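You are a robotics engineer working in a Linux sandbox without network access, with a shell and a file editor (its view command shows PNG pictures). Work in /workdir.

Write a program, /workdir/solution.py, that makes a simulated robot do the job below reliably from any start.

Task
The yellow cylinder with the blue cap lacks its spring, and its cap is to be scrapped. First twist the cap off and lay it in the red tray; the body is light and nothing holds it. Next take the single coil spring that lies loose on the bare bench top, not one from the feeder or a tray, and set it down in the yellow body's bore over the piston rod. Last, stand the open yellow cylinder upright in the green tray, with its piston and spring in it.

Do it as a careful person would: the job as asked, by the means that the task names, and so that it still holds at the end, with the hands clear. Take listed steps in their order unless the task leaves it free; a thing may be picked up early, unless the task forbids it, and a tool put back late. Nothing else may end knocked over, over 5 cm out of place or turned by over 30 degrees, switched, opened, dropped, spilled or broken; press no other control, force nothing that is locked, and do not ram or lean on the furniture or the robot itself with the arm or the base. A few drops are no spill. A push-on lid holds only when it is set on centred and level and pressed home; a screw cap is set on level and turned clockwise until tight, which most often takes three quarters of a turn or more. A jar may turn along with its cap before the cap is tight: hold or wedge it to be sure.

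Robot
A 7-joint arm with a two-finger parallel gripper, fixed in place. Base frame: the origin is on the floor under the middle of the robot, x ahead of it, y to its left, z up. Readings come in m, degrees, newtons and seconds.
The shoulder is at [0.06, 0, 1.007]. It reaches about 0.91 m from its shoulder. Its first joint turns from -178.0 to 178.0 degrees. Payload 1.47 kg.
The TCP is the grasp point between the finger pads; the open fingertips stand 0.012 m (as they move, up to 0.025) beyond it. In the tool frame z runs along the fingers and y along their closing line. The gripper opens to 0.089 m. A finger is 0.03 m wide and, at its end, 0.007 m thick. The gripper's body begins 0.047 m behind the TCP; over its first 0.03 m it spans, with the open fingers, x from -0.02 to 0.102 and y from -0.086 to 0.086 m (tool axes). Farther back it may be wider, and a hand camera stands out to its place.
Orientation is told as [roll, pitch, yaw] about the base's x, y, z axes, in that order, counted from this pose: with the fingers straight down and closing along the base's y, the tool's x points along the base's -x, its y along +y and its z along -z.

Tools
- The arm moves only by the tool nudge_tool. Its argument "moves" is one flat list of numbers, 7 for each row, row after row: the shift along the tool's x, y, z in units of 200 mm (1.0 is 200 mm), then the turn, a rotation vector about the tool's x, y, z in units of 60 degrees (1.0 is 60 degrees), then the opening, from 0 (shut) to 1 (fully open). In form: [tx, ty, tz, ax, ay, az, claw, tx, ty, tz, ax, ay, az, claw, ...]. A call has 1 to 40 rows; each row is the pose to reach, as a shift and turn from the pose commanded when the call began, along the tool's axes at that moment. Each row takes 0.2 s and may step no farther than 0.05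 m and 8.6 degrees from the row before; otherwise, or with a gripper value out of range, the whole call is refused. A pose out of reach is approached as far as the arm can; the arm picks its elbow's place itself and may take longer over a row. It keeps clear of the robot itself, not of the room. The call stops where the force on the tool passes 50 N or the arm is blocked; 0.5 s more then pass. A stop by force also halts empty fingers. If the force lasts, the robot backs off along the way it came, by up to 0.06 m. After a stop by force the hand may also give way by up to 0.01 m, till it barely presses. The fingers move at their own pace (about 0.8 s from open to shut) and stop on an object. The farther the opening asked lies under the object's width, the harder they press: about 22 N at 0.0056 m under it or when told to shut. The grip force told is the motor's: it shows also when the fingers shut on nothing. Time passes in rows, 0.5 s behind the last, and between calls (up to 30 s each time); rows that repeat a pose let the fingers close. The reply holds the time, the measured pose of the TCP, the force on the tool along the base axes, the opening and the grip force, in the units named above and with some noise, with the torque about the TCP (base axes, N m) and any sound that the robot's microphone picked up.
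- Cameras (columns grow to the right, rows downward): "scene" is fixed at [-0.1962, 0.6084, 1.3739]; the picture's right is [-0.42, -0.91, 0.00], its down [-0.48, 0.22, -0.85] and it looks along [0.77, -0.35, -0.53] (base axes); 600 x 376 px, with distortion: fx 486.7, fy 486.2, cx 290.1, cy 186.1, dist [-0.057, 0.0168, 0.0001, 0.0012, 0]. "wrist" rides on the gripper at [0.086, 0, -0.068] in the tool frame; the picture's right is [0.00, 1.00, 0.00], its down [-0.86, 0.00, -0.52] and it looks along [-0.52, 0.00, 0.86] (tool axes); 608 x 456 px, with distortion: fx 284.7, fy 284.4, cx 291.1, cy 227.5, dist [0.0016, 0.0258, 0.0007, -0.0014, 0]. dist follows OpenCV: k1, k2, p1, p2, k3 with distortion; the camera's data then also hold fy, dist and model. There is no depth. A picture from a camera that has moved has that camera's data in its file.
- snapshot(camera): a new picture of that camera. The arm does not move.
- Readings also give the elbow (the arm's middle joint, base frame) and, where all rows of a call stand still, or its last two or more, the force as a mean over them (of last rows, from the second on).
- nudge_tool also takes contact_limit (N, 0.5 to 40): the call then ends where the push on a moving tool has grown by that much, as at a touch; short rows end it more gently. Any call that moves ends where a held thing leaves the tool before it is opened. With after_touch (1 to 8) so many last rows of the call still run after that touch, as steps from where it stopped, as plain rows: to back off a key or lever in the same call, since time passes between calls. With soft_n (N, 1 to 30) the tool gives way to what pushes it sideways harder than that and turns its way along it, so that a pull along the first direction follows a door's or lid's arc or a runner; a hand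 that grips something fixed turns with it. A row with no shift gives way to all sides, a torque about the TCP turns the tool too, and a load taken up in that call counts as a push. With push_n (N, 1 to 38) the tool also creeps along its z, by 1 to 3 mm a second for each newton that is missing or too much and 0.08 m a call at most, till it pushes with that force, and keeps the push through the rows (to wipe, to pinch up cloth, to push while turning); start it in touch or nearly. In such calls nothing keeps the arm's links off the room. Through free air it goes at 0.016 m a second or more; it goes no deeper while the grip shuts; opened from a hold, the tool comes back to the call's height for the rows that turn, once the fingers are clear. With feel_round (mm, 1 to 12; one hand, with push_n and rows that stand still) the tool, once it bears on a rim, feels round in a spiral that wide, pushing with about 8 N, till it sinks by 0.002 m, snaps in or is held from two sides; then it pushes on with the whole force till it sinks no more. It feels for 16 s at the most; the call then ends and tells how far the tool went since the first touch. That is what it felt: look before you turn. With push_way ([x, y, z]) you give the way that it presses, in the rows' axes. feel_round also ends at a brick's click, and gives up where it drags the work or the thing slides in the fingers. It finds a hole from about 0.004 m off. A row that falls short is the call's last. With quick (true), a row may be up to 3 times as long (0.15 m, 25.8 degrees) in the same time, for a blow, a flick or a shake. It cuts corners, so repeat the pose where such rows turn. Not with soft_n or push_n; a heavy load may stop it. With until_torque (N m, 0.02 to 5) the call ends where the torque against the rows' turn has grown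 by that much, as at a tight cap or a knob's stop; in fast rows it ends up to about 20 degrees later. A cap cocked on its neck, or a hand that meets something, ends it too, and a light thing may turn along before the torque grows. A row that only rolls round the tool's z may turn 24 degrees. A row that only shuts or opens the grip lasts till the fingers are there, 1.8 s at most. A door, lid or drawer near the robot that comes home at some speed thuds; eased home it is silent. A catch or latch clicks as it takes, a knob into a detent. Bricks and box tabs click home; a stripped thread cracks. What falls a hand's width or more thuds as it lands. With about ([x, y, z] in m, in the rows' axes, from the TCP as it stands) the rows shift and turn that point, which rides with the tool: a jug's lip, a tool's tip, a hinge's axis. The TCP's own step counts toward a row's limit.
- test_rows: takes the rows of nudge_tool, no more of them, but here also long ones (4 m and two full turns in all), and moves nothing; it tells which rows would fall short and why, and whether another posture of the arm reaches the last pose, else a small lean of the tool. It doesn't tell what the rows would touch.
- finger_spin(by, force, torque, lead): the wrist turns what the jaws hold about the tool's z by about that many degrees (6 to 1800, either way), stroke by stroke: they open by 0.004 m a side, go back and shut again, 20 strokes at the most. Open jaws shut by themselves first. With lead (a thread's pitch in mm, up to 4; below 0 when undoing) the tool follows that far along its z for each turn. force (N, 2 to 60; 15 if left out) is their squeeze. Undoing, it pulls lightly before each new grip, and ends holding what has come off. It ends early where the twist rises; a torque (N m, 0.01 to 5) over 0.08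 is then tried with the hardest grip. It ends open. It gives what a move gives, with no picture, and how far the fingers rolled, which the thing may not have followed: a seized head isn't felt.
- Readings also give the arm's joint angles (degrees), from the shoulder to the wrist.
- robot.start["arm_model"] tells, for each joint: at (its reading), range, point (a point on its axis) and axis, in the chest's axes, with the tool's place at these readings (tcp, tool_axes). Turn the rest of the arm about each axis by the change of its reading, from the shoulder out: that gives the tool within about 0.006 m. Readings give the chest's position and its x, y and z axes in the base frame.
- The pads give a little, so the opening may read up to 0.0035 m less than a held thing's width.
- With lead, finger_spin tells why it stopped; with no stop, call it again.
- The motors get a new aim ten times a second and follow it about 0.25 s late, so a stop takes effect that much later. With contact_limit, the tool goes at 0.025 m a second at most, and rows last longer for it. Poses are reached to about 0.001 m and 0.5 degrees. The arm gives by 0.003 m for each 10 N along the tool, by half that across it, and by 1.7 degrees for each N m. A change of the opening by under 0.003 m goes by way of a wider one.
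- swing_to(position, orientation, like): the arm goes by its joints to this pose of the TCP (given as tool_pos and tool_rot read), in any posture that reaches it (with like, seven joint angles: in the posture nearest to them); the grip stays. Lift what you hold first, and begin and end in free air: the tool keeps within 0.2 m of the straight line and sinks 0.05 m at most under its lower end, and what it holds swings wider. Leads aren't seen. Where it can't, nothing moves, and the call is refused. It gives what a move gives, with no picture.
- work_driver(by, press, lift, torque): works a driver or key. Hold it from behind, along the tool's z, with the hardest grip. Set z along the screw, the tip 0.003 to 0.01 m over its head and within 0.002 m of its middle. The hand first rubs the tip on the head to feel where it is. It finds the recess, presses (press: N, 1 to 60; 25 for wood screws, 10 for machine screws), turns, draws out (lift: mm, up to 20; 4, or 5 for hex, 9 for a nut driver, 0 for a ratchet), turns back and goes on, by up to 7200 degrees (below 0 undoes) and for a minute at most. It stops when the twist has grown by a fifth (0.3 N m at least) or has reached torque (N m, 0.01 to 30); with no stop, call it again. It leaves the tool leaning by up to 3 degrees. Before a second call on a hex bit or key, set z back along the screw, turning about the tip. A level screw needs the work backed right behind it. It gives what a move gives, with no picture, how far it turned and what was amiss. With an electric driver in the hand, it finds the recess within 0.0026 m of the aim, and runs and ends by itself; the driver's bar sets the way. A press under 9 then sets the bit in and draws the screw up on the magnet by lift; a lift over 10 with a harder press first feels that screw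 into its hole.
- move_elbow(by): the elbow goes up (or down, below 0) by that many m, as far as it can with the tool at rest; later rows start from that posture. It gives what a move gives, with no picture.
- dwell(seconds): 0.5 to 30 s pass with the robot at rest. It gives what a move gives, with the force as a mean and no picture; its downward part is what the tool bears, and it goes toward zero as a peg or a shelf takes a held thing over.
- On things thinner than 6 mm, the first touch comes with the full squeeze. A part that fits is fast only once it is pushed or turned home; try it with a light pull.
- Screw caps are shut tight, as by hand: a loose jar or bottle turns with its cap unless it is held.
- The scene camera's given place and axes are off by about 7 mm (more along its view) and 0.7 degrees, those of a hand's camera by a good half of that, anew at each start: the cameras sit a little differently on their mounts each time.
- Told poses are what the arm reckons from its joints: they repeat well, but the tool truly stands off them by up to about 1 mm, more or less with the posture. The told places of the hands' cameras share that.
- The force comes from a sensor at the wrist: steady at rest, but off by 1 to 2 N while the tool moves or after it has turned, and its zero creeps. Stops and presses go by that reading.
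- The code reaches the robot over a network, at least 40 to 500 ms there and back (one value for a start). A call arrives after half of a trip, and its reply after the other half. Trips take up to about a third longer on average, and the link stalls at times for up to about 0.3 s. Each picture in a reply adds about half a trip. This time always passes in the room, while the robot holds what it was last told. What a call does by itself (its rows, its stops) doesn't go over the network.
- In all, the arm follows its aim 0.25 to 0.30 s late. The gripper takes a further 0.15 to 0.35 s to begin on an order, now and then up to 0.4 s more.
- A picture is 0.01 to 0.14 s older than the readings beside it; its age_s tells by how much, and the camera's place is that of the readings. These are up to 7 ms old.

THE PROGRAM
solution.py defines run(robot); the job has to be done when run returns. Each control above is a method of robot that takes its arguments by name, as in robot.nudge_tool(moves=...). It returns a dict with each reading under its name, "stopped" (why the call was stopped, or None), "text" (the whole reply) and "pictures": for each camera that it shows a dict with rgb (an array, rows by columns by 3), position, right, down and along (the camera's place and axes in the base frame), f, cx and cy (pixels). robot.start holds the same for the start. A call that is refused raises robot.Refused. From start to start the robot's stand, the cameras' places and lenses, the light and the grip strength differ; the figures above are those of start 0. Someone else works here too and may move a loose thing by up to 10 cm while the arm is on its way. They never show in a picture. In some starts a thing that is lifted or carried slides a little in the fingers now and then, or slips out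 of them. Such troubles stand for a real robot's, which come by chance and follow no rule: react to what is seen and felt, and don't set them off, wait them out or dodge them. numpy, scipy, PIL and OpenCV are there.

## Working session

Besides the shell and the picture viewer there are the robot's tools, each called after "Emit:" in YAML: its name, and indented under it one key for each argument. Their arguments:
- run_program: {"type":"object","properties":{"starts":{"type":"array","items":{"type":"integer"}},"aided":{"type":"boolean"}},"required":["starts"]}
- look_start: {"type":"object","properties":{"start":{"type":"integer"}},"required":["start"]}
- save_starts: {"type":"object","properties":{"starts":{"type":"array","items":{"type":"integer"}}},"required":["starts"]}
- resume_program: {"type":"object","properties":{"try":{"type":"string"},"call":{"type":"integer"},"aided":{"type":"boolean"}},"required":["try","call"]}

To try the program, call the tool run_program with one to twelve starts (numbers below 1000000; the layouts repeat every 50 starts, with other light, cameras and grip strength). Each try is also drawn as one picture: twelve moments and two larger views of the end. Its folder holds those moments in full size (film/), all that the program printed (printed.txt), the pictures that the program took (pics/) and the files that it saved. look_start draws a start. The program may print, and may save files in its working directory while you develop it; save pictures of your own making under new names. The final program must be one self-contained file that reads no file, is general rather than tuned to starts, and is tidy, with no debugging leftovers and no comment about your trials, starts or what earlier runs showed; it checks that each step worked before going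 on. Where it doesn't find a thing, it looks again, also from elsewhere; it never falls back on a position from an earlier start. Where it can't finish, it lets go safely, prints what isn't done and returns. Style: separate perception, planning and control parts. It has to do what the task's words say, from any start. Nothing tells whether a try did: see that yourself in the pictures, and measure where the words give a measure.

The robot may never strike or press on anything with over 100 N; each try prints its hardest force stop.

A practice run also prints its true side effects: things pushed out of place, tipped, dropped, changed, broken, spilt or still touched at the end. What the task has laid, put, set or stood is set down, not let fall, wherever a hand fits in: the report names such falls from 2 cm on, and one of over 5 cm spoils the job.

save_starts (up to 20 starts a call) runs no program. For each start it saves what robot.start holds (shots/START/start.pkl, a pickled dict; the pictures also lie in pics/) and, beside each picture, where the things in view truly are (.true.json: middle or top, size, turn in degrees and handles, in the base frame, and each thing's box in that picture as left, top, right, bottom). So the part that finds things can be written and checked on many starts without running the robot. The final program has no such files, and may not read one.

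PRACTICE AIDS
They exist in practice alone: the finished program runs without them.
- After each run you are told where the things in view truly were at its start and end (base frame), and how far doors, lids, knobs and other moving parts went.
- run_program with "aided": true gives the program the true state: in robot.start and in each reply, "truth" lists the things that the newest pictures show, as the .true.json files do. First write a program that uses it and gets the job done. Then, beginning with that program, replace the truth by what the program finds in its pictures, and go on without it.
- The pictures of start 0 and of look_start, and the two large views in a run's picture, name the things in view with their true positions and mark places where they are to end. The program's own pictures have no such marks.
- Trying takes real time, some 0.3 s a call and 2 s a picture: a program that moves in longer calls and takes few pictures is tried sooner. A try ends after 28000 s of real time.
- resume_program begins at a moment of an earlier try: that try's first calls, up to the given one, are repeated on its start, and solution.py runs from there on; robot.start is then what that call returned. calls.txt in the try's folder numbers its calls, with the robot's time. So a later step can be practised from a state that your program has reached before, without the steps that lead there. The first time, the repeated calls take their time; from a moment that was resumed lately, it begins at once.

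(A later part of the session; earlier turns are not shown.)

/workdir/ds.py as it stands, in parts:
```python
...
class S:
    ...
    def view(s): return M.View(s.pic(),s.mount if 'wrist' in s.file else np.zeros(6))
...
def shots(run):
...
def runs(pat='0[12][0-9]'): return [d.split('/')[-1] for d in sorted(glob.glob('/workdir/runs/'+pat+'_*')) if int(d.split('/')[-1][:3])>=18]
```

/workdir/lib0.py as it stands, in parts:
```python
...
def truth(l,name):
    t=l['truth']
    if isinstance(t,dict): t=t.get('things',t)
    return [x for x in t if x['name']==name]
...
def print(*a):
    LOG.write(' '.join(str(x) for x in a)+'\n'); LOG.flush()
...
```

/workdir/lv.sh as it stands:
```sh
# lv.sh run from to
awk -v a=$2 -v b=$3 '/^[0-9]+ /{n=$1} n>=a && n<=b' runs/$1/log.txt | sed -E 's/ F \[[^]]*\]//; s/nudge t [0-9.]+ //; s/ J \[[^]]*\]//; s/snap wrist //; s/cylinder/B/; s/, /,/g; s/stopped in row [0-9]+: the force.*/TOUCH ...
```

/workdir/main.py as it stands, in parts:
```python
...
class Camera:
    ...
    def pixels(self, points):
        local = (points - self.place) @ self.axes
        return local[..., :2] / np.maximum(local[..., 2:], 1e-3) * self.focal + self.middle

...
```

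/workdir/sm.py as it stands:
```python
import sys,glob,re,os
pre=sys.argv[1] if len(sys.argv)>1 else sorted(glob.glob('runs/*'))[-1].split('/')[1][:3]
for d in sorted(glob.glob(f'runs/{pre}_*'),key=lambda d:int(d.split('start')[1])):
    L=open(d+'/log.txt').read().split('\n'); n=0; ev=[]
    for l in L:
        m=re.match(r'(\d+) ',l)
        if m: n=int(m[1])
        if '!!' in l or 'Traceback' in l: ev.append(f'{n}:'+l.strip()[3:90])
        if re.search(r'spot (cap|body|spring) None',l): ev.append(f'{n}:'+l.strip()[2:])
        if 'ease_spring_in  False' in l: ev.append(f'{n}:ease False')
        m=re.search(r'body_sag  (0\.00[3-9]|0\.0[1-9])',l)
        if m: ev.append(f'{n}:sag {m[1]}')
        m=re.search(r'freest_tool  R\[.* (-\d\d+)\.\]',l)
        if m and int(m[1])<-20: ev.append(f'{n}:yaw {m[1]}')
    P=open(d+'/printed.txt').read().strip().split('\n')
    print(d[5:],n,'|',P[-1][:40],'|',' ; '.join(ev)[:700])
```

```bash
cd /workdir && sed -n 780,1100p main.py
```

```text
        raise Setback(f"the {name} is not seen at rest")

    # Handling

    def take(self, name, place, axes, widths, still_there):
        """Lower the open fingers round a part till the TCP is at place, look once more, and grip."""
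        hand = self.hand
        if not hand.go(at_height(place, hand.place[2]), axes, within=0.001):
            raise Setback(f"the {name} is out of reach")
        if hand.feel_down(place[2] + 0.001, force=3.0, step=0.005):
            self.snags += 1
            raise Setback(f"the fingers met something on their way down to the {name}")
        self.snags = 0
        hand.go(place, axes, within=0.0008)
        if not still_there(hand.picture()):
            raise Setback(f"the {name} has moved")
        hand.grip(*widths)
        self.carried = name, hand.place, axes

    def let_go(self):
        self.places[self.carried[0]], self.carried = at_height(self.hand.place, self.bench), None
        self.hand.release()

    def set_in_tray(self, tray, over_floor, clearance):
        """Carry the held part to the tray's middle and set it down there.

        over_floor is the TCP's height over the part's foot when it was gripped; clearance() looks
        at the part and gives how much farther down it hangs by now.
        """
        hand, name = self.hand, self.carried[0]
        sag = 0.0
        for _ in range(10):
            goal = at_height(self.places[tray], self.bench + CARRY + over_floor + sag)
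            hand.rise_to(goal[2])
            way = at_height(goal - hand.place, 0)
            if np.linalg.norm(way) > 0.14:
                goal = goal - 0.11 * way / np.linalg.norm(way)
            hand.go(goal, self.tool_for(goal), step=0.025)
            view = hand.picture()
            sag = clearance(view)
            seen = self.spot(tray, view)
            if seen:
                self.places[tray] = seen.place
                if apart(seen.place, hand.place) < 0.006:
                    break
            elif apart(self.places[tray], hand.place) < 0.006:
                raise Setback(f"the {tray} is no longer in view")
        else:
            raise Setback(f"the {tray} is not seen at rest")
        floor = self.bench + TRAY_FLOOR + over_floor
        if not hand.feel_down(floor - 0.006) or hand.place[2] > floor + sag + 0.012:
            raise Setback(f"the {name} did not come to rest on the floor of the {tray}")
        self.let_go()

    # Getting to know the bench

    def survey(self):
        hand = self.hand
        cap = self.first_sight()
        hand.take_plain_posture()
        self.bench = cap[2] - BODY_H - CAP_RIM
        self.places["cap"] = cap
        hand.go(at_height(cap, max(hand.place[2] - 0.06, cap[2] + 0.2)), self.tool_for(cap), within=0.01)
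        seen = nearest(caps_in(hand.picture()), cap, 0.17)
        if not seen:
            self.bench = None
            raise Setback("the capped cylinder is not where it first seemed to be")
        self.settle_cap(seen.place)
        hand.set_opening(0.018)
        self.fix_mount()
        for name in ("red tray", "green tray", "spring"):
            self.places[name] = self.places["cap"]

    def first_sight(self):
        """Roughly where the capped cylinder's top is, from here or from a sweep round the shoulder."""
        hand = self.hand
        start = hand.place - hand.shoulder
        for degrees in (0, 30, 60, 30, 0, -30, -60):
            place = hand.shoulder + turn(np.radians(degrees) * UP) @ start
            if apart(place, hand.place) > 0.01:
                hand.take_plain_posture()
                hand.go(place, self.tool_for(place), within=0.02)
            for camera in ("wrist", "scene"):
                cap = find_capped_cylinder(hand.picture(camera))
                if cap:
                    return cap.place
        raise Unfinished("no yellow cylinder with a blue cap was found")

    def settle_cap(self, top):
        """Take over a new estimate of the top of the cap while that sits on the body."""
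        self.places["cap"], self.bench = top, top[2] - BODY_H - CAP_RIM

    def fix_mount(self):
        """View the cap from all round to learn how the wrist camera really sits."""
        hand, self.sightings = self.hand, []
        for index in range(4 * len(MOUNT_VIEWS)):
            yaw, height, x, y = MOUNT_VIEWS[index % len(MOUNT_VIEWS)]
            top = self.places["cap"]
            axes = self.tool_for(top, yaw)
            view = self.look(top + axes @ [x, y, 0], height + BODY_H + CAP_RIM, axes)
            cap = self.spot("cap", view)
            if not cap or cap.detail.seen < 0.9:
                self.places["cap"] = at_height((cap or self.search("cap")).place, top[2])
                continue
            self.sightings.append((view.picture, cap.detail.edges))
            mount, top, misfit = fit_mount(self.sightings, top, level_known=False)
            if misfit > 0.9 or np.linalg.norm(mount[:3]) > 0.02:
                self.sightings, mount, top = [], np.zeros(6), cap.place
            hand.mount = mount
            self.settle_cap(top)
            if len(self.sightings) == len(MOUNT_VIEWS):
                self.cap_level = top[2]
                return
        raise Setback("the views of the cap do not agree")

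    # Step 1: the cap

    def cap_is_scrapped(self):
        tray, view = self.locate("red tray", MIDDLE, steady=0.01)
        return self.cap_loose and any(tray_holds(tray, cap.place) and cap.place[2] < self.bench + TRAY_H
                                      for cap in caps_in(view))

    def scrap_cap(self):
        hand = self.hand
        self.touch_cap()
        on_body = self.cap_level > self.bench + BODY_H
        if not self.cap_loose:
            hand.press_and_turn(TWIST_FORCE, TWIST)
            self.cap_loose = True
        hand.rise_to(self.cap_level + FINGERTIP + 0.025, step=0.005)

        cap, axes, _ = self.approach("cap", BODY_R, self.cap_level - self.bench)

        def still_there(view):
            return nearest(caps_in(view, self.cap_level), cap.place, 0.004)

        over_top = FINGERTIP - 0.006
        self.take("cap", cap.place + over_top * UP, axes, CAP_WIDTHS, still_there)
        self.cap_level = None
        hand.rise_to(hand.place[2] + 0.012, step=0.003)
        if on_body:
            self.places["body"] = at_height(cap.place, self.bench)
            if not body_stands_at(hand.picture(), self.places["body"]):
                self.cap_loose = False
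                raise Setback("the body came up with the cap")
        self.set_in_tray("red tray", over_top + CAP_H, lambda view: 0.0)

    def touch_cap(self):
        """Stand the nearly shut fingertips on the middle of the cap, which gives its height."""
        hand = self.hand
        hand.set_opening(0.018)
        rough, _ = self.locate("cap", MIDDLE, steady=0.02)
        axes = self.tool_for(rough.place, USUAL_YAW if self.cap_loose else -20 - TWIST)
        top = self.locate("cap", rough.place[2] - self.bench + 0.14, axes)[0].place
        hand.go(top + (FINGERTIP + 0.018) * UP, axes, within=0.001)
        if not nearest(caps_in(hand.picture(), top[2]), top, 0.005):
            raise Setback("the cap has moved")
        if not hand.feel_down(top[2] + FINGERTIP - 0.015, force=3.0, step=0.002):
            raise Setback("the fingertips did not meet the cap")
        self.cap_level = hand.place[2] - FINGERTIP
        if self.sightings:
            top = at_height(top, self.cap_level)
            hand.mount = fit_mount(self.sightings, top, level_known=True)[0]
            self.sightings = []
            self.settle_cap(top)

    # Step 2: the spring

    def spring_is_fitted(self):
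        self.locate("body", MIDDLE, steady=0.02)
        view = self.look(self.places["body"], NEAR, beyond=0.035)
        body = self.spot("body", view)
        if not body:
            raise Setback("the body has moved")
        self.places["body"] = body.place
        return spring_is_seated(view, body.place)

    def fit_spring(self):
        hand = self.hand
        body, view = self.locate("body", MIDDLE, steady=0.02)
        behind = np.array([(x, y) for x in (-0.03, -0.04, -0.05, -0.06) for y in (-0.025, -0.012, 0, 0.012, 0.025)])
        fitting, _ = self.freest_poses(view, body.place, drum(body.place + BODY_H * UP, BODY_H), behind)[0]
        gripped = self.take_spring()
        for back in (0.0012, 0.0, 0.0025, -0.0012, 0.004):
            foot = self.bring_spring(fitting, gripped)
            if self.ease_spring_in(fitting, foot, back):
                self.let_go()
                hand.rise_to(hand.place[2] + 0.02, step=0.004)
                return
        raise Setback("the spring would not go into the bore")

    def take_spring(self):
        """Grip the loose spring by its top coils and lift it a little; gives its foot in tool axes."""
        hand = self.hand
        hand.set_opening(2 * SPRING_R + 0.012)
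        for _ in range(3):
            spring, _ = self.locate_from_overhead("spring")
            self.places.setdefault("free spot", spring.place)
            if spring.axis @ UP > 0.5:
                break
            self.stand_spring_up(spring)
        else:
            raise Setback("the spring keeps falling over")
        spring, axes, offset = self.approach("spring", SPRING_R, SPRING_H, offsets=(0.0, 0.006, -0.006))
        if spring.match < SPRING_MATCH:
            self.places["spring"] = self.places["body"]
            raise Setback("what looked like the spring is something else")
        self.take("spring", at_height(spring.place + offset * axes[:, 0], self.bench + SPRING_GRIP), axes,
                  SPRING_WIDTHS, lambda view: spring_is_at(view, spring))
        foot = np.array([-offset, 0.0, hand.place[2] - self.bench])
        hand.rise_to(hand.place[2] + 0.008, step=0.004)
        return self.spring_foot(hand.picture(), foot)

    def stand_spring_up(self, spring):
        """Take the lying spring by one end, tip it past its balance, and set it down on the other."""
        hand = self.hand
        direction = np.degrees(np.arctan2(spring.axis[1], spring.axis[0])) - hand.bearing(spring.place)
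        axes = self.tool_for(spring.place, (direction + 20) % 180 - 200)
        grip = at_height(spring.place + 0.011 * axes[:, 0], self.bench + FINGERTIP + 0.002)
        hand.go(grip + 0.05 * UP, axes)
        self.take("spring", grip, axes, SPRING_WIDTHS, lambda view: spring_is_at(view, spring))

        over = at_height(self.places["free spot"], grip[2] + CARRY)
        level = self.tool_for(over, -180)
        hand.rise_to(over[2])
        hand.go(over, level, step=0.025)
        if not hand.go(over - 0.02 * UP, level @ turn([0, np.radians(60), 0])):
            raise Setback("the hand cannot lean far enough here")
        hand.feel_down(self.bench + FINGERTIP)
        self.let_go()
        hand.rise_to(over[2])
        hand.go(over + 0.02 * UP, level)

    def spring_foot(self, view, expected):
        """The middle of the held spring's lower end, in tool axes."""
        hand = self.hand
        spring = fit_spring(view, hand.place + hand.axes @ expected + SPRING_H / 2 * UP, 0.006)
        if spring.match < SPRING_MATCH:
            raise Setback("the spring sits askew in the fingers")
        return np.array([*(hand.axes.T @ (spring.place - hand.place))[:2], expected[2]])

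    def bring_spring(self, axes, gripped):
        """Hold the spring just beyond the body, so that one picture shows both; gives its foot."""
        hand = self.hand
        for _ in range(5):
            body = self.places["body"]
            z = body[2] + CARRY + gripped[2]
            hand.rise_to(z)
            hand.go(at_height(body - 0.04 * axes[:, 0], z), axes, step=0.025)
            view = hand.picture()
            foot = self.spring_foot(view, gripped)
            if apart(foot, gripped) > 0.002:
                raise Setback("the spring has slid in the fingers")
            self.places["body"] = (self.spot("body", view) or self.search("body")).place
            if apart(body, self.places["body"]) < 0.003:
                return foot
        raise Setback("the body is not seen at rest")

    def ease_spring_in(self, axes, foot, back):
        """Dip the leaning spring's low edge into the bore, draw it to the wall, right it and lower it.

        The spring starts back of the bore's middle by that much. Tells whether it went in.
        """
        hand, body = self.hand, self.places["body"]
        ahead = -axes[:, 0]
        leaning = turn(np.radians(10) * np.cross(UP, ahead)) @ axes
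        above = body + 0.031 * UP - back * ahead - leaning @ foot
        hand.go(above + 0.005 * UP, leaning, step=0.02)
        hand.go(above, leaning, within=0.0004)
        seen = fit_body(hand.picture(), body, 0.004)
        if not seen or apart(seen.place, body) > 0.0015:
            return False
        hand.feel_down(hand.place[2] - 0.013, step=0.001)
        if (hand.place + hand.axes @ foot)[2] > body[2] + ROD_H - 0.0012:
            return False
        hand.nudge(0.003 * ahead + 0.0003 * UP, step=0.0007)
        hand.nudge(0.0015 * ahead - 0.004 * UP, step=0.0007, contact_limit=3.0)
        hand.nudge((leaning - axes) @ foot, -10 * np.cross(UP, ahead), swing=2.5)
        hand.feel_down(hand.place[2] - 0.010, step=0.001)
        return (hand.place + hand.axes @ foot)[2] < body[2] + BORE_H - 0.004

    # Step 3: the body

    def body_is_delivered(self):
        tray, view = self.locate("green tray", MIDDLE, steady=0.01)
        return any(tray_holds(tray, body.place) for body in bodies_in(view, self.bench))

    def deliver_body(self):
        hand = self.hand
        body, axes, _ = self.approach("body", BODY_R, BODY_H)
        self.take("body", body.place + BODY_GRIP * UP, axes, BODY_WIDTHS,
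                  lambda view: body_stands_at(view, body.place))
        over_foot = hand.place[2] - body.place[2]

        def sag(view):
            return max(body_sag(view, hand.place - over_foot * UP) or 0.0, 0.0)

        self.set_in_tray("green tray", over_foot, sag)


def run(robot):
    job = Job(robot)
    reason = "the last check kept failing"
    try:
        job.do()
    except (Unfinished, Setback, robot.Refused) as error:
        reason = error
        try:
            job.back_off()
        except (Setback, robot.Refused) as second:
            print(f"The hand could not be lifted clear: {second}.")
    if job.open_points:
        print(f"Not done, as {reason}: {'; '.join(job.open_points)}.")
    else:
        print("Done: the cap lies in the red tray, and the cylinder with its spring stands in the green tray.")
```

Emit:
run_program:
  starts: [34,35,36,38,39,40]
  aided: true

```text
start 34: the program ran to its end; ended at 299 s after 187 calls; force stops 0; side effects: none; picture: runs/023_start34/film.png
truly, at the start (base frame, m): finished narrow-bore cylinder middle [0.488, 0.446, 0.802], turned -45.0 degrees; coil spring middle [0.516, 0.361, 0.798], turned -45.0 degrees; yellow finished cylinder bore top [0.488, 0.446, 0.793], turned -75.0 degrees; good tray top [0.629, 0.304, 0.793], turned -45.0 degrees; parts tray middle [0.382, 0.552, 0.802], turned -45.0 degrees
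truly, at the end (base frame, m): finished narrow-bore cylinder middle [0.63, 0.303, 0.806], turned -54.0 degrees; coil spring middle [0.63, 0.303, 0.809], turned -35.0 degrees; yellow finished cylinder bore top [0.63, 0.303, 0.797], turned -84.0 degrees; good tray top [0.629, 0.304, 0.793], turned -45.0 degrees; narrow piston middle [0.63, 0.303, 0.808], turned -84.0 degrees; parts tray middle [0.629, 0.304, 0.802], turned -45.0 degrees; cap feed button middle [0.802, 0.386, 0.84], slid to -0.0 (shut 0.0, open 0.004); test button middle [0.876, 0.312, 0.84], slid to -0.0 (shut 0.0, open 0.004); belt switch middle [0.847, 0.43, 0.849], turned to 0.0 degrees (shut -50.0, open 50.0); reset button middle [0.913, 0.275, 0.84], slid to -0.0 (shut 0.0, open 0.004); emergency stop middle [0.991, 0.28, 0.862], slid to 0.0 (shut 0.0, open 0.008); cylinder cap middle [0.381, 0.552, 0.799], turned 99.0 degrees; parts tray middle [0.382, 0.552, 0.802], turned -45.0 degrees; tester guard lid middle [1.021, 0.427, 0.849], turned to -0.0 degrees (shut 0.0, open 100.0); wide-bore cylinder body middle [1.025, 0.173, 0.806], turned -45.0 degrees
truly, parts that move: cap feed button slides from 0 (shut) to 4 (open) mm: -0 at the start, -0 to -0 on the way, -0 at the end; belt switch turns from -50 (shut) to 50 (open) degrees: 0 at the start, 0 to 0 on the way, 0 at the end; spring feed button slides from 0 (shut) to 4 (open) mm: -0 at the start, -0 to -0 on the way, -0 at the end; air valve turns from 0 (shut) to 90 (open) degrees: 90 at the start, 90 to 90 on the way, 90 at the end; test button slides from 0 (shut) to 4 (open) mm: -0 at the start, -0 to -0 on the way, -0 at the end; spring shuttle slides from 0 (shut) to 69 (open) mm: 0 at the start, 0 to 0 on the way, 0 at the end; main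 switch turns from 0 (shut) to 90 (open) degrees: 90 at the start, 90 to 90 on the way, 90 at the end; reset button slides from 0 (shut) to 4 (open) mm: -0 at the start, -0 to -0 on the way, -0 at the end
Trying again: dev: spring put near body.
Done: the cap lies in the red tray, and the cylinder with its spring stands in the green tray.

start 35: the program ran to its end; ended at 267 s after 169 calls; force stops 0; side effects: none; picture: runs/023_start35/film.png
truly, at the start (base frame, m): finished narrow-bore cylinder middle [0.452, 0.481, 0.802], turned -45.0 degrees; coil spring middle [0.481, 0.396, 0.798], turned -45.0 degrees; yellow finished cylinder bore top [0.452, 0.481, 0.793], turned -75.0 degrees; good tray top [0.594, 0.34, 0.793], turned -45.0 degrees; cylinder cap middle [0.452, 0.481, 0.814], turned -45.0 degrees; narrow piston middle [0.452, 0.481, 0.804], turned -75.0 degrees; parts tray middle [0.594, 0.34, 0.802], turned -45.0 degrees; parts tray middle [0.346, 0.587, 0.802], turned -45.0 degrees
truly, at the end (base frame, m): finished narrow-bore cylinder middle [0.595, 0.341, 0.806], turned -57.0 degrees; coil spring middle [0.596, 0.341, 0.809], turned -65.0 degrees; yellow finished cylinder bore top [0.595, 0.341, 0.797], turned -87.0 degrees; good tray top [0.594, 0.34, 0.793], turned -45.0 degrees; narrow piston middle [0.595, 0.341, 0.808], turned -86.0 degrees; parts tray middle [0.594, 0.34, 0.802], turned -45.0 degrees; cap feed button middle [0.767, 0.421, 0.84], slid to -0.0 (shut 0.0, open 0.004); test button middle [0.841, 0.348, 0.84], slid to -0.0 (shut 0.0, open 0.004); belt switch middle [0.812, 0.466, 0.849], turned to 0.0 degrees (shut -50.0, open 50.0); reset button middle [0.877, 0.311, 0.84], slid to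 -0.0 (shut 0.0, open 0.004); main switch middle [0.902, 0.375, 0.849], turned to 90.0 degrees (shut 0.0, open 90.0); emergency stop middle [0.955, 0.315, 0.862], slid to 0.0 (shut 0.0, open 0.008); cylinder cap middle [0.347, 0.589, 0.799], turned 98.0 degrees; parts tray middle [0.346, 0.587, 0.802], turned -45.0 degrees; wide-bore cylinder body middle [0.989, 0.209, 0.806], turned -45.0 degrees
truly, parts that move: cap feed button slides from 0 (shut) to 4 (open) mm: -0 at the start, -0 to -0 on the way, -0 at the end; belt switch turns from -50 (shut) to 50 (open) degrees: 0 at the start, 0 to 0 on the way, 0 at the end; spring feed button slides from 0 (shut) to 4 (open) mm: -0 at the start, -0 to -0 on the way, -0 at the end; air valve turns from 0 (shut) to 90 (open) degrees: 90 at the start, 90 to 90 on the way, 90 at the end; test button slides from 0 (shut) to 4 (open) mm: -0 at the start, -0 to -0 on the way, -0 at the end; spring shuttle slides from 0 (shut) to 69 (open) mm: 0 at the start, 0 to 0 on the way, 0 at the end; main switch turns from 0 (shut) to 90 (open) degrees: 90 at the start, 90 to 90 on the way, 90 at the end; reset button slides from 0 (shut) to 4 (open) mm: -0 at the start, -0 to -0 on the way, -0 at the end
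Trying again: dev: spring put near trayu.
Done: the cap lies in the red tray, and the cylinder with its spring stands in the green tray.

start 36: the program ran to its end; ended at 270 s after 194 calls; force stops 0; side effects: none; picture: runs/023_start36/film.png
truly, at the start (base frame, m): finished narrow-bore cylinder middle [0.523, 0.481, 0.802], turned -45.0 degrees; coil spring middle [0.551, 0.396, 0.798], turned -45.0 degrees; yellow finished cylinder bore top [0.523, 0.481, 0.793], turned -75.0 degrees; good tray top [0.665, 0.34, 0.793], turned -45.0 degrees
truly, at the end (base frame, m): finished narrow-bore cylinder middle [0.664, 0.339, 0.806], turned -58.0 degrees; coil spring middle [0.664, 0.339, 0.809], turned -58.0 degrees; yellow finished cylinder bore top [0.664, 0.339, 0.797], turned -88.0 degrees; good tray top [0.665, 0.34, 0.793], turned -45.0 degrees; narrow piston middle [0.665, 0.339, 0.808], turned -88.0 degrees; parts tray middle [0.665, 0.34, 0.802], turned -45.0 degrees; cap feed button middle [0.838, 0.421, 0.84], slid to -0.0 (shut 0.0, open 0.004); test button middle [0.911, 0.348, 0.84], slid to -0.0 (shut 0.0, open 0.004); belt switch middle [0.882, 0.466, 0.849], turned to 0.0 degrees (shut -50.0, open 50.0); air valve middle [0.928, 0.42, 0.849], turned to 90.0 degrees (shut 0.0, open 90.0); reset button middle [0.948, 0.311, 0.84], slid to -0.0 (shut 0.0, open 0.004); emergency stop middle [1.026, 0.315, 0.862], slid to 0.0 (shut 0.0, open 0.008); cylinder cap middle [0.417, 0.588, 0.799], turned 98.0 degrees; parts tray middle [0.417, 0.587, 0.802], turned -45.0 degrees; tester guard lid middle [1.056, 0.463, 0.849], turned to -0.0 degrees (shut 0.0, open 100.0); wide-bore cylinder body middle [1.06, 0.209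, 0.806], turned -45.0 degrees
truly, parts that move: cap feed button slides from 0 (shut) to 4 (open) mm: -0 at the start, -0 to -0 on the way, -0 at the end; belt switch turns from -50 (shut) to 50 (open) degrees: 0 at the start, 0 to 0 on the way, 0 at the end; spring feed button slides from 0 (shut) to 4 (open) mm: -0 at the start, -0 to -0 on the way, -0 at the end; air valve turns from 0 (shut) to 90 (open) degrees: 90 at the start, 90 to 90 on the way, 90 at the end; test button slides from 0 (shut) to 4 (open) mm: -0 at the start, -0 to -0 on the way, -0 at the end; reset button slides from 0 (shut) to 4 (open) mm: -0 at the start, -0 to -0 on the way, -0 at the end; spring shuttle slides from 0 (shut) to 69 (open) mm: 0 at the start, 0 to 0 on the way, 0 at the end; main switch turns from 0 (shut) to 90 (open) degrees: 90 at the start, 90 to 90 on the way, 90 at the end
Trying again: dev: spring put near trayu.
Done: the cap lies in the red tray, and the cylinder with its spring stands in the green tray.

start 38: the program ran to its end; ended at 225 s after 185 calls; force stops 0; side effects: none; picture: runs/023_start38/film.png
truly, at the start (base frame, m): finished narrow-bore cylinder middle [0.488, 0.446, 0.802], turned -45.0 degrees; coil spring middle [0.516, 0.361, 0.798], turned -45.0 degrees; yellow finished cylinder bore top [0.488, 0.446, 0.793], turned -75.0 degrees; good tray top [0.629, 0.304, 0.793], turned -45.0 degrees; parts tray middle [0.382, 0.552, 0.802], turned -45.0 degrees; cylinder cap middle [0.488, 0.446, 0.814], turned -45.0 degrees
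truly, at the end (base frame, m): finished narrow-bore cylinder middle [0.631, 0.304, 0.806], turned -58.0 degrees; coil spring middle [0.631, 0.304, 0.809], turned -58.0 degrees; yellow finished cylinder bore top [0.631, 0.304, 0.797], turned -88.0 degrees; good tray top [0.629, 0.304, 0.793], turned -45.0 degrees; narrow piston middle [0.631, 0.303, 0.808], turned -88.0 degrees; parts tray middle [0.629, 0.304, 0.802], turned -45.0 degrees; cap feed button middle [0.802, 0.386, 0.84], slid to -0.0 (shut 0.0, open 0.004); test button middle [0.876, 0.312, 0.84], slid to -0.0 (shut 0.0, open 0.004); belt switch middle [0.847, 0.43, 0.849], turned to 0.0 degrees (shut -50.0, open 50.0); reset button middle [0.913, 0.275, 0.84], slid to -0.0 (shut 0.0, open 0.004); main switch middle [0.937, 0.34, 0.849], turned to 90.0 degrees (shut 0.0, open 90.0); emergency stop middle [0.991, 0.28, 0.862], slid to 0.0 (shut 0.0, open 0.008); cylinder cap middle [0.382, 0.555, 0.799], turned 98.0 degrees; parts tray middle [0.382, 0.552, 0.802], turned -45.0 degrees; tester guard lid middle [1.021, 0.427, 0.849], turned to -0.0 degrees (shut 0.0, open 100.0); wide-bore cylinder body middle [1.025, 0.173, 0.806], turned -45.0 degrees
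truly, parts that move: cap feed button slides from 0 (shut) to 4 (open) mm: -0 at the start, -0 to -0 on the way, -0 at the end; belt switch turns from -50 (shut) to 50 (open) degrees: 0 at the start, 0 to 0 on the way, 0 at the end; spring feed button slides from 0 (shut) to 4 (open) mm: -0 at the start, -0 to -0 on the way, -0 at the end; air valve turns from 0 (shut) to 90 (open) degrees: 90 at the start, 90 to 90 on the way, 90 at the end; test button slides from 0 (shut) to 4 (open) mm: -0 at the start, -0 to -0 on the way, -0 at the end; spring shuttle slides from 0 (shut) to 69 (open) mm: 0 at the start, 0 to 0 on the way, 0 at the end; main switch turns from 0 (shut) to 90 (open) degrees: 90 at the start, 90 to 90 on the way, 90 at the end; reset button slides from 0 (shut) to 4 (open) mm: -0 at the start, -0 to -0 on the way, -0 at the end
Trying again: dev: spring put near trayu.
Trying again: the spring has moved.
Done: the cap lies in the red tray, and the cylinder with its spring stands in the green tray.

start 39: the program ran to its end; ended at 356 s after 288 calls; force stops 0; side effects: none; picture: runs/023_start39/film.png
truly, at the start (base frame, m): finished narrow-bore cylinder middle [0.452, 0.481, 0.802], turned -45.0 degrees; coil spring middle [0.481, 0.396, 0.798], turned -45.0 degrees; yellow finished cylinder bore top [0.452, 0.481, 0.793], turned -75.0 degrees; good tray top [0.594, 0.34, 0.793], turned -45.0 degrees; parts tray middle [0.346, 0.587, 0.802], turned -45.0 degrees
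truly, at the end (base frame, m): finished narrow-bore cylinder middle [0.454, 0.481, 0.802], turned -38.0 degrees; coil spring middle [0.481, 0.396, 0.798], turned -45.0 degrees; yellow finished cylinder bore top [0.454, 0.481, 0.793], turned -68.0 degrees; good tray top [0.594, 0.34, 0.793], turned -45.0 degrees; narrow piston middle [0.454, 0.481, 0.804], turned -68.0 degrees; cylinder cap middle [0.346, 0.588, 0.799], turned 98.0 degrees; parts tray middle [0.346, 0.587, 0.802], turned -45.0 degrees; parts tray middle [0.594, 0.34, 0.802], turned -45.0 degrees; cap feed button middle [0.767, 0.421, 0.84], slid to -0.0 (shut 0.0, open 0.004); belt switch middle [0.812, 0.466, 0.849], turned to 0.0 degrees (shut -50.0, open 50.0); spring feed button middle [0.804, 0.384, 0.84], slid to -0.0 (shut 0.0, open 0.004); air valve middle [0.857, 0.42, 0.849], turned to 90.0 degrees (shut 0.0, open 90.0); test button middle [0.841, 0.348, 0.84], slid to -0.0 (shut 0.0, open 0.004); spring shuttle middle [0.755, 0.807, 0.81], slid to 0.0 (shut 0.0, open 0.069); reset button middle [0.877, 0.311, 0.84], slid to -0.0 (shut 0.0, open 0.004)
truly, parts that move: cap feed button slides from 0 (shut) to 4 (open) mm: -0 at the start, -0 to -0 on the way, -0 at the end; belt switch turns from -50 (shut) to 50 (open) degrees: 0 at the start, 0 to 0 on the way, 0 at the end; spring feed button slides from 0 (shut) to 4 (open) mm: -0 at the start, -0 to -0 on the way, -0 at the end; air valve turns from 0 (shut) to 90 (open) degrees: 90 at the start, 90 to 90 on the way, 90 at the end; test button slides from 0 (shut) to 4 (open) mm: -0 at the start, -0 to -0 on the way, -0 at the end; reset button slides from 0 (shut) to 4 (open) mm: -0 at the start, -0 to -0 on the way, -0 at the end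; main switch turns from 0 (shut) to 90 (open) degrees: 90 at the start, 90 to 90 on the way, 90 at the end; spring shuttle slides from 0 (shut) to 69 (open) mm: 0 at the start, 0 to 0 on the way, 0 at the end
Trying again: the spring is not seen at rest.
Trying again: the spring is not seen at rest.
Trying again: the spring is not seen at rest.
Trying again: the spring is not seen at rest.
Trying again: the spring is not seen at rest.
Trying again: the spring is not seen at rest.
Not done, as too many attempts failed: the spring is not in the bore; the cylinder is not in the green tray.

start 40: the program ran to its end; ended at 431 s after 367 calls; force stops 0; side effects: none; picture: runs/023_start40/film.png
truly, at the start (base frame, m): finished narrow-bore cylinder middle [0.523, 0.481, 0.802], turned -45.0 degrees; coil spring middle [0.551, 0.396, 0.798], turned -45.0 degrees; yellow finished cylinder bore top [0.523, 0.481, 0.793], turned -75.0 degrees; good tray top [0.665, 0.34, 0.793], turned -45.0 degrees; cylinder cap middle [0.523, 0.481, 0.814], turned -45.0 degrees; parts tray middle [0.417, 0.587, 0.802], turned -45.0 degrees; parts tray middle [0.665, 0.34, 0.802], turned -45.0 degrees
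truly, at the end (base frame, m): finished narrow-bore cylinder middle [0.665, 0.339, 0.806], turned 49.0 degrees; coil spring middle [0.665, 0.339, 0.809], turned 46.0 degrees; yellow finished cylinder bore top [0.665, 0.339, 0.797], turned 19.0 degrees; good tray top [0.665, 0.34, 0.793], turned -45.0 degrees; narrow piston middle [0.665, 0.339, 0.808], turned 19.0 degrees; parts tray middle [0.665, 0.34, 0.802], turned -45.0 degrees; cap feed button middle [0.838, 0.421, 0.84], slid to -0.0 (shut 0.0, open 0.004); spring feed button middle [0.875, 0.384, 0.84], slid to -0.0 (shut 0.0, open 0.004); test button middle [0.911, 0.348, 0.84], slid to -0.0 (shut 0.0, open 0.004); belt switch middle [0.882, 0.466, 0.849], turned to 0.0 degrees (shut -50.0, open 50.0); air valve middle [0.928, 0.42, 0.849], turned to 90.0 degrees (shut 0.0, open 90.0); reset button middle [0.948, 0.311, 0.84], slid to -0.0 (shut 0.0, open 0.004); main switch middle [0.973, 0.375, 0.849], turned to 90.0 degrees (shut 0.0, open 90.0); emergency stop middle [1.026, 0.315, 0.862], slid to 0.0 (shut 0.0, open 0.008); cylinder cap middle [0.416, 0.588, 0.799], turned 99.0 degrees; parts tray middle [0.417, 0.587, 0.802], turned -45.0 degrees
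truly, parts that move: cap feed button slides from 0 (shut) to 4 (open) mm: -0 at the start, -0 to -0 on the way, -0 at the end; belt switch turns from -50 (shut) to 50 (open) degrees: 0 at the start, 0 to 0 on the way, 0 at the end; spring feed button slides from 0 (shut) to 4 (open) mm: -0 at the start, -0 to -0 on the way, -0 at the end; air valve turns from 0 (shut) to 90 (open) degrees: 90 at the start, 90 to 90 on the way, 90 at the end; test button slides from 0 (shut) to 4 (open) mm: -0 at the start, -0 to -0 on the way, -0 at the end; spring shuttle slides from 0 (shut) to 69 (open) mm: 0 at the start, 0 to 0 on the way, 0 at the end; reset button slides from 0 (shut) to 4 (open) mm: -0 at the start, -0 to -0 on the way, -0 at the end; main switch turns from 0 (shut) to 90 (open) degrees: 90 at the start, 90 to 90 on the way, 90 at the end
Trying again: the spring is out of reach.
Trying again: the spring is out of reach.
Trying again: the spring is out of reach.
Trying again: dev: spring put near trayu.
Done: the cap lies in the red tray, and the cylinder with its spring stands in the green tray.
```

```bash
cd /workdir && python3 sm.py 023 | cut -c1-420; grep -n "spot spring" runs/023_start39/log.txt | head -3; ./lv.sh 023_start39 66 92
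```

```text
023_start34 187 | Done: the cap lies in the red tray, and  | 87:fit_spring Setback('dev: spring put near body') ; 102:spot spring None ; 106:spot spring None ; 129:ease False ; 169:sag 0.009 ; 172:sag 0.01 ; 174:sag 0.01
023_start35 169 | Done: the cap lies in the red tray, and  | 87:fit_spring Setback('dev: spring put near trayu')
023_start36 194 | Done: the cap lies in the red tray, and  | 100:fit_spring Setback('dev: spring put near trayu')
023_start38 185 | Done: the cap lies in the red tray, and  | 87:fit_spring Setback('dev: spring put near trayu') ; 106:fit_spring Setback('the spring has moved')
023_start39 288 | Not done, as too many attempts failed: t | 68:spot spring None ; 72:spot spring None ; 76:spot spring None ; 80:spot spring None ; 84:spot spring None ; 88:spot spring None ; 92:spot spring None ; 94:fit_spring Setback('the spring is not seen at rest') ; 102:spot spring None ; 106:spot spring None ; 110:spot spring None ; 114:spot spring None ; 118:spot spring None ; 122:spot spring None ; 126:spot 
023_start40 367 | Done: the cap lies in the red tray, and  | 102:stand_spring_up Setback('the spring is out of reach') ; 102:fit_spring Setback('the spring is out of reach') ; 117:spot spring None ; 140:stand_spring_up Setback('the spring is out of reach') ; 140:fit_spring Setback('the spring is out of reach') ; 174:stand_spring_up Setback('the spring is out of reach') ; 174:fit_spring Setback('the spring is out of r
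104:   > spot spring Thing([0.4814 0.3958 0.7985],0.456) ax[0. 0. 1.]
107:   > spot spring None
110:   > spot spring Thing([0.4808 0.3953 0.7985],0.414) ax[0. 0. 1.]
66  B[0.454,0.481,0.802]t0 cap[0.346,0.588,0.799]t0 spring[0.481,0.396,0.798]t0
   > spot spring Thing([0.4814 0.3958 0.7985],0.456) ax[0. 0. 1.]
67 [0.5513,0.3943,0.9472] [0.3,0.0,-1.5] w 0.0296 g 0.0   
68  B[0.454,0.481,0.802]t0 cap[0.346,0.588,0.799]t0 spring[0.481,0.396,0.798]t0
   > spot spring None
69 [0.4819,0.3951,1.0113] [0.0,-0.3,-1.7] w 0.0296 g 0.1   
70  B[0.454,0.481,0.802]t0 cap[0.346,0.588,0.799]t0 spring[0.481,0.396,0.798]t0
   > spot spring Thing([0.4808 0.3953 0.7985],0.414) ax[0. 0. 1.]
71 [0.5503,0.3938,0.9488] [-0.2,0.1,-2.1] w 0.0296 g 0.1   
72  B[0.454,0.481,0.802]t0 cap[0.346,0.588,0.799]t0 spring[0.481,0.396,0.798]t0
   > spot spring None
73 [0.4803,0.3935,1.0106] [-0.2,0.0,-1.7] w 0.0296 g 0.1   
74  B[0.454,0.481,0.802]t0 cap[0.346,0.588,0.799]t0 spring[0.481,0.396,0.798]t0
   > spot spring Thing([0.4807 0.3947 0.7985],0.470) ax[0. 0. 1.]
75 [0.5511,0.3932,0.9471] [0.1,0.1,-1.8] w 0.0296 g 0.1   
76  B[0.454,0.481,0.802]t0 cap[0.346,0.588,0.799]t0 spring[0.481,0.396,0.798]t0
   > spot spring None
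77 [0.4807,0.3944,1.0121] [0.1,0.1,-1.8] w 0.0296 g 0.1   
78  B[0.454,0.481,0.802]t0 cap[0.346,0.588,0.799]t0 spring[0.481,0.396,0.798]t0
   > spot spring Thing([0.4805 0.3954 0.7985],0.507) ax[0. 0. 1.]
79 [0.5504,0.3935,0.9475] [0.1,0.1,-1.8] w 0.0296 g 0.1   
80  B[0.454,0.481,0.802]t0 cap[0.346,0.588,0.799]t0 spring[0.481,0.396,0.798]t0
   > spot spring None
81 [0.4801,0.3949,1.0106] [0.0,-0.2,-1.7] w 0.0296 g 0.1   
82  B[0.454,0.481,0.802]t0 cap[0.346,0.588,0.799]t0 spring[0.481,0.396,0.798]t0
   > spot spring Thing([0.4806 0.3951 0.7985],0.529) ax[0. 0. 1.]
83 [0.5508,0.3936,0.9479] [0.0,-0.1,-1.7] w 0.0296 g 0.0   
84  B[0.454,0.481,0.802]t0 cap[0.346,0.588,0.799]t0 spring[0.481,0.396,0.798]t0
   > spot spring None
85 [0.4798,0.3947,1.0113] [-0.1,0.0,-1.9] w 0.0296 g 0.1   
86  B[0.454,0.481,0.802]t0 cap[0.346,0.588,0.799]t0 spring[0.481,0.396,0.798]t0
   > spot spring Thing([0.4806 0.3951 0.7985],0.527) ax[0. 0. 1.]
87 [0.5515,0.3934,0.9476] [-0.1,0.2,-2.1] w 0.0296 g 0.1   
88  B[0.454,0.481,0.802]t0 cap[0.346,0.588,0.799]t0 spring[0.481,0.396,0.798]t0
   > spot spring None
89 [0.4806,0.3943,1.0117] [0.1,-0.2,-1.7] w 0.0296 g 0.1   
90  B[0.454,0.481,0.802]t0 cap[0.346,0.588,0.799]t0 spring[0.481,0.396,0.798]t0
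   > spot spring Thing([0.4808 0.395  0.7985],0.452) ax[0. 0. 1.]
91 [0.5511,0.3936,0.9473] [0.1,-0.1,-1.7] w 0.0296 g 0.1   
92  B[0.454,0.481,0.802]t0 cap[0.346,0.588,0.799]t0 spring[0.481,0.396,0.798]t0
   > spot spring None
```

```bash
cd /workdir && cat ds.py && ls runs/023_start39/pics | head -50 && ./lv.sh 023_start40 92 104
```

```text
"""dataset of logged snapshots: for s in shots('020_start27'): s.view(), s.pos, s.R, s.truth, s.lines"""
import re,glob,json,numpy as np,cv2
from scipy.spatial.transform import Rotation
import main as M
class S:
    def pic(s):
        j=json.load(open(s.file[:-4]+'.json')); j['rgb']=cv2.imread(s.file)[...,::-1].copy(); return j
    def view(s): return M.View(s.pic(),s.mount if 'wrist' in s.file else np.zeros(6))
def nums(t): return np.array([float(x) for x in re.findall(r'-?\d+\.?\d*(?:e-?\d+)?',t)])
def shots(run):
    d='/workdir/runs/'+run
    files=[f for f in sorted(glob.glob(d+'/pics/*.png')) if '/000_' not in f]
    out=[];mount=np.zeros(6);pos=R=w=None;bench=0.79
    for l in open(d+'/log.txt'):
        m=re.match(r'(\d+) (\w+)',l)
        if m and m[2]=='snap':
            s=S();s.run=run;s.n=int(m[1]);s.file=files[len(out)] if len(out)<len(files) else None;s.mount=mount;s.pos=pos;s.R=R;s.w=w;s.lines=[];s.bench=bench
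            s.truth={k:nums(v) for k,v in re.findall(r'(\w+)\[([^\]]*)\]',l)};s.tilt={k:v for k,v in re.findall(r'(\w+)\[[^\]]*\]t(\S+)',l)}
            out.append(s)
        elif m:
            b=re.findall(r'\[([^\]]*)\]',l);pos=nums(b[0]);R=Rotation.from_euler('xyz',nums(b[1]),degrees=True).as_matrix()@M.FINGERS_DOWN;w=float(re.search(r' w (\S+)',l)[1])
        else:
            if 'fit_mount' in l:
                b=re.findall(r'\[([^\]]*)\]',l);mount=nums(b[0]);bench=nums(b[1])[2]-0.029
            if out: out[-1].lines.append(l.strip())
    return out
def runs(pat='0[12][0-9]'): return [d.split('/')[-1] for d in sorted(glob.glob('/workdir/runs/'+pat+'_*')) if int(d.split('/')[-1][:3])>=18]
000_scene.json
000_scene.png
000_wrist.json
000_wrist.png
001_wrist.json
001_wrist.png
003_wrist.json
003_wrist.png
007_wrist.json
007_wrist.png
009_wrist.json
009_wrist.png
012_wrist.json
012_wrist.png
014_wrist.json
014_wrist.png
017_wrist.json
017_wrist.png
019_wrist.json
019_wrist.png
021_wrist.json
021_wrist.png
024_wrist.json
024_wrist.png
026_wrist.json
026_wrist.png
029_wrist.json
029_wrist.png
032_wrist.json
032_wrist.png
044_wrist.json
044_wrist.png
046_wrist.json
046_wrist.png
050_wrist.json
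050_wrist.png
055_wrist.json
055_wrist.png
058_wrist.json
058_wrist.png
060_wrist.json
060_wrist.png
063_wrist.json
063_wrist.png
069_wrist.json
069_wrist.png
071_wrist.json
071_wrist.png
074_wrist.json
074_wrist.png
92 [0.6484,0.3828,0.9393] [0.2,-0.6,-9.5] w 0.0288 g 0.1   
93 [0.6505,0.3829,0.9351] [0.3,-0.6,-11.0] w 0.0288 g 0.0   
94 [0.6516,0.3827,0.9327] [0.3,-0.6,-12.0] w 0.0288 g 0.1   
95 [0.6524,0.3834,0.9307] [0.4,-0.7,-12.5] w 0.0288 g 0.1   
96 [0.6535,0.383,0.9285] [0.4,-0.7,-13.5] w 0.0288 g 0.1   
97 [0.6535,0.3831,0.9286] [0.7,-0.4,-14.0] w 0.0288 g 0.1   
98 [0.6541,0.3821,0.9273] [0.7,-0.3,-14.5] w 0.0288 g 0.0   
99 [0.6541,0.3822,0.9276] [0.7,-0.3,-14.5] w 0.0288 g 0.1   
100 [0.6541,0.3822,0.9275] [0.7,-0.3,-15.0] w 0.0288 g 0.1   
101 [0.6553,0.3818,0.9267] [0.8,-0.4,-15.5] w 0.0288 g 0.0   
102 [0.6552,0.3817,0.9269] [0.8,-0.4,-16.0] w 0.0288 g 0.0   
   !! stand_spring_up Setback('the spring is out of reach')
   !! fit_spring Setback('the spring is out of reach')
103 [0.5243,0.4789,0.9464] [-0.6,-0.2,0.7] w 0.0288 g 0.1   
104  B[0.524,0.479,0.802]t0 cap[0.416,0.588,0.799]t0 spring[0.551,0.396,0.798]t0
   > spot body Thing([0.524  0.4789 0.7904],0.2560)
```

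```bash
cd /workdir && ./lv.sh 023_start40 74 92; cat > t20.py <<'E'
from ds import *
import sys
tiles=[]
for run in runs('023'):
    for s in shots(run):
        if 'wrist' not in s.file or 'spring' not in s.truth or s.pos is None: continue
        v=None
        t=s.truth['spring']
        if t[2]>0.8 or not any('spot spring' in l for l in s.lines): continue
        v=s.view(); d=np.hypot(*(v.place-t)[:2])
        if d>0.04: continue
        p=v.pixels(t); x,y=np.int32(p)
        im=np.clip(v.rgb*170,0,255).astype(np.uint8)
        crop=cv2.resize(cv2.getRectSubPix(im,(60,60),(float(x),float(y))),None,fx=3,fy=3,interpolation=cv2.INTER_CUBIC)
        cv2.putText(crop,run[9:]+':'+str(s.n)+(' N' if any('None' in l for l in s.lines) else ''),(2,12),0,0.45,(255,0,0),1)
        if sum(1 for r,_ in tiles if r==run)<3: tiles.append((run,crop))
        print(run,s.n,round(d,3),s.lines[0][:90]) if sum(1 for r,_ in tiles if r==run)<4 and len(s.lines) and s.n<100 else 0
T=[c for _,c in tiles]
while len(T)%6: T.append(0*T[0])
cv2.imwrite('v/over.png',np.vstack([np.hstack(T[i:i+6]) for i in range(0,len(T),6)])[...,::-1])
E
python3 t20.py
```

```text
74 [0.5239,0.479,0.9477] [0.0,-0.1,1.0] w 0.0288 g 0.0   
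75 [0.5641,0.4804,0.947] [0.0,0.0,1.0] w 0.0288 g 0.1   
76 [0.5653,0.4806,0.9472] [0.0,0.0,1.0] w 0.0288 g 0.1   
77 [0.5667,0.4801,0.9469] [0.1,-0.1,1.0] w 0.0288 g 0.0   
78 [0.5678,0.4794,0.9472] [0.2,-0.2,1.0] w 0.0288 g 0.1   
79 [0.5683,0.4787,0.9467] [0.1,-0.1,1.0] w 0.0288 g 0.0   
80 [0.5682,0.4788,0.9469] [0.1,-0.2,1.0] w 0.0288 g 0.2   
81  B[0.524,0.479,0.802]t0 cap[0.416,0.588,0.799]t0 spring[0.551,0.396,0.798]t0
   > spot spring Thing([0.5511 0.3958 0.7989],0.493) ax[0. 0. 1.]
82 [0.6214,0.3877,0.9476] [-0.2,-0.1,-5.9] w 0.0288 g 0.1   
83  B[0.524,0.479,0.802]t0 cap[0.416,0.588,0.799]t0 spring[0.551,0.396,0.798]t0
   > spot spring Thing([0.728  0.396  0.7989],0.319) ax[-0.87  0.5   0.  ]
84 [0.6417,0.3865,0.9458] [0.0,-0.2,-6.9] w 0.0288 g 0.1   
85 [0.6419,0.3859,0.9467] [-0.1,-0.2,-6.9] w 0.0288 g 0.0   
86 [0.6418,0.3859,0.9466] [-0.1,-0.2,-6.9] w 0.0288 g 0.0   
87 [0.6435,0.3842,0.9455] [0.0,-0.3,-7.5] w 0.0288 g 0.1   
88 [0.6447,0.3842,0.9457] [0.1,-0.4,-7.4] w 0.0288 g 0.1   
89 [0.6447,0.3828,0.9456] [0.0,-0.4,-7.4] w 0.0288 g 0.0   
90  B[0.524,0.479,0.802]t0 cap[0.416,0.588,0.799]t0 spring[0.551,0.396,0.798]t0
   > spot spring Thing([0.7258 0.3948 0.7989],0.358) ax[-0.79  0.61  0.  ]
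91 [0.6467,0.3828,0.9407] [0.1,-0.4,-8.8] w 0.0288 g 0.2   
92 [0.6484,0.3828,0.9393] [0.2,-0.6,-9.5] w 0.0288 g 0.1   
023_start34 69 0.016 > spot spring Thing([0.5162 0.3605 0.7988],0.492) ax[0. 0. 1.]
023_start34 70 0.016 > spot spring Thing([0.5164 0.3605 0.7988],0.419) ax[0. 0. 1.]
023_start34 98 0.018 > spot spring Thing([0.5112 0.4123 0.7988],0.508) ax[0. 0. 1.]
023_start34 99 0.018 > spot spring Thing([0.5111 0.4122 0.7988],0.509) ax[0. 0. 1.]
023_start35 68 0.022 > spot spring Thing([0.48   0.3975 0.7994],0.612) ax[0. 0. 1.]
023_start35 69 0.022 > spot spring Thing([0.4798 0.3974 0.7994],0.558) ax[0. 0. 1.]
023_start35 98 0.024 > spot spring Thing([0.5588 0.4198 0.7994],0.507) ax[0. 0. 1.]
023_start36 83 0.017 > spot spring Thing([0.5522 0.3943 0.7988],0.589) ax[0. 0. 1.]
023_start36 84 0.017 > spot spring Thing([0.5524 0.3942 0.7988],0.594) ax[0. 0. 1.]
023_start38 70 0.017 > spot spring Thing([0.5171 0.3607 0.7986],0.589) ax[0. 0. 1.]
023_start38 71 0.017 > spot spring Thing([0.5173 0.3607 0.7986],0.587) ax[0. 0. 1.]
023_start38 98 0.019 > spot spring Thing([0.5671 0.3565 0.7986],0.571) ax[0. 0. 1.]
023_start38 99 0.019 > spot spring Thing([0.567  0.3567 0.7986],0.492) ax[0. 0. 1.]
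023_start39 68 0.012 > spot spring None
023_start39 72 0.013 > spot spring None
023_start39 76 0.012 > spot spring None
023_start39 80 0.012 > spot spring None
023_start39 84 0.012 > spot spring None
023_start39 88 0.011 > spot spring None
023_start39 92 0.012 > spot spring None
023_start40 83 0.013 > spot spring Thing([0.728  0.396  0.7989],0.319) ax[-0.87  0.5   0.  ]
023_start40 90 0.011 > spot spring Thing([0.7258 0.3948 0.7989],0.358) ax[-0.79  0.61  0.  ]
```

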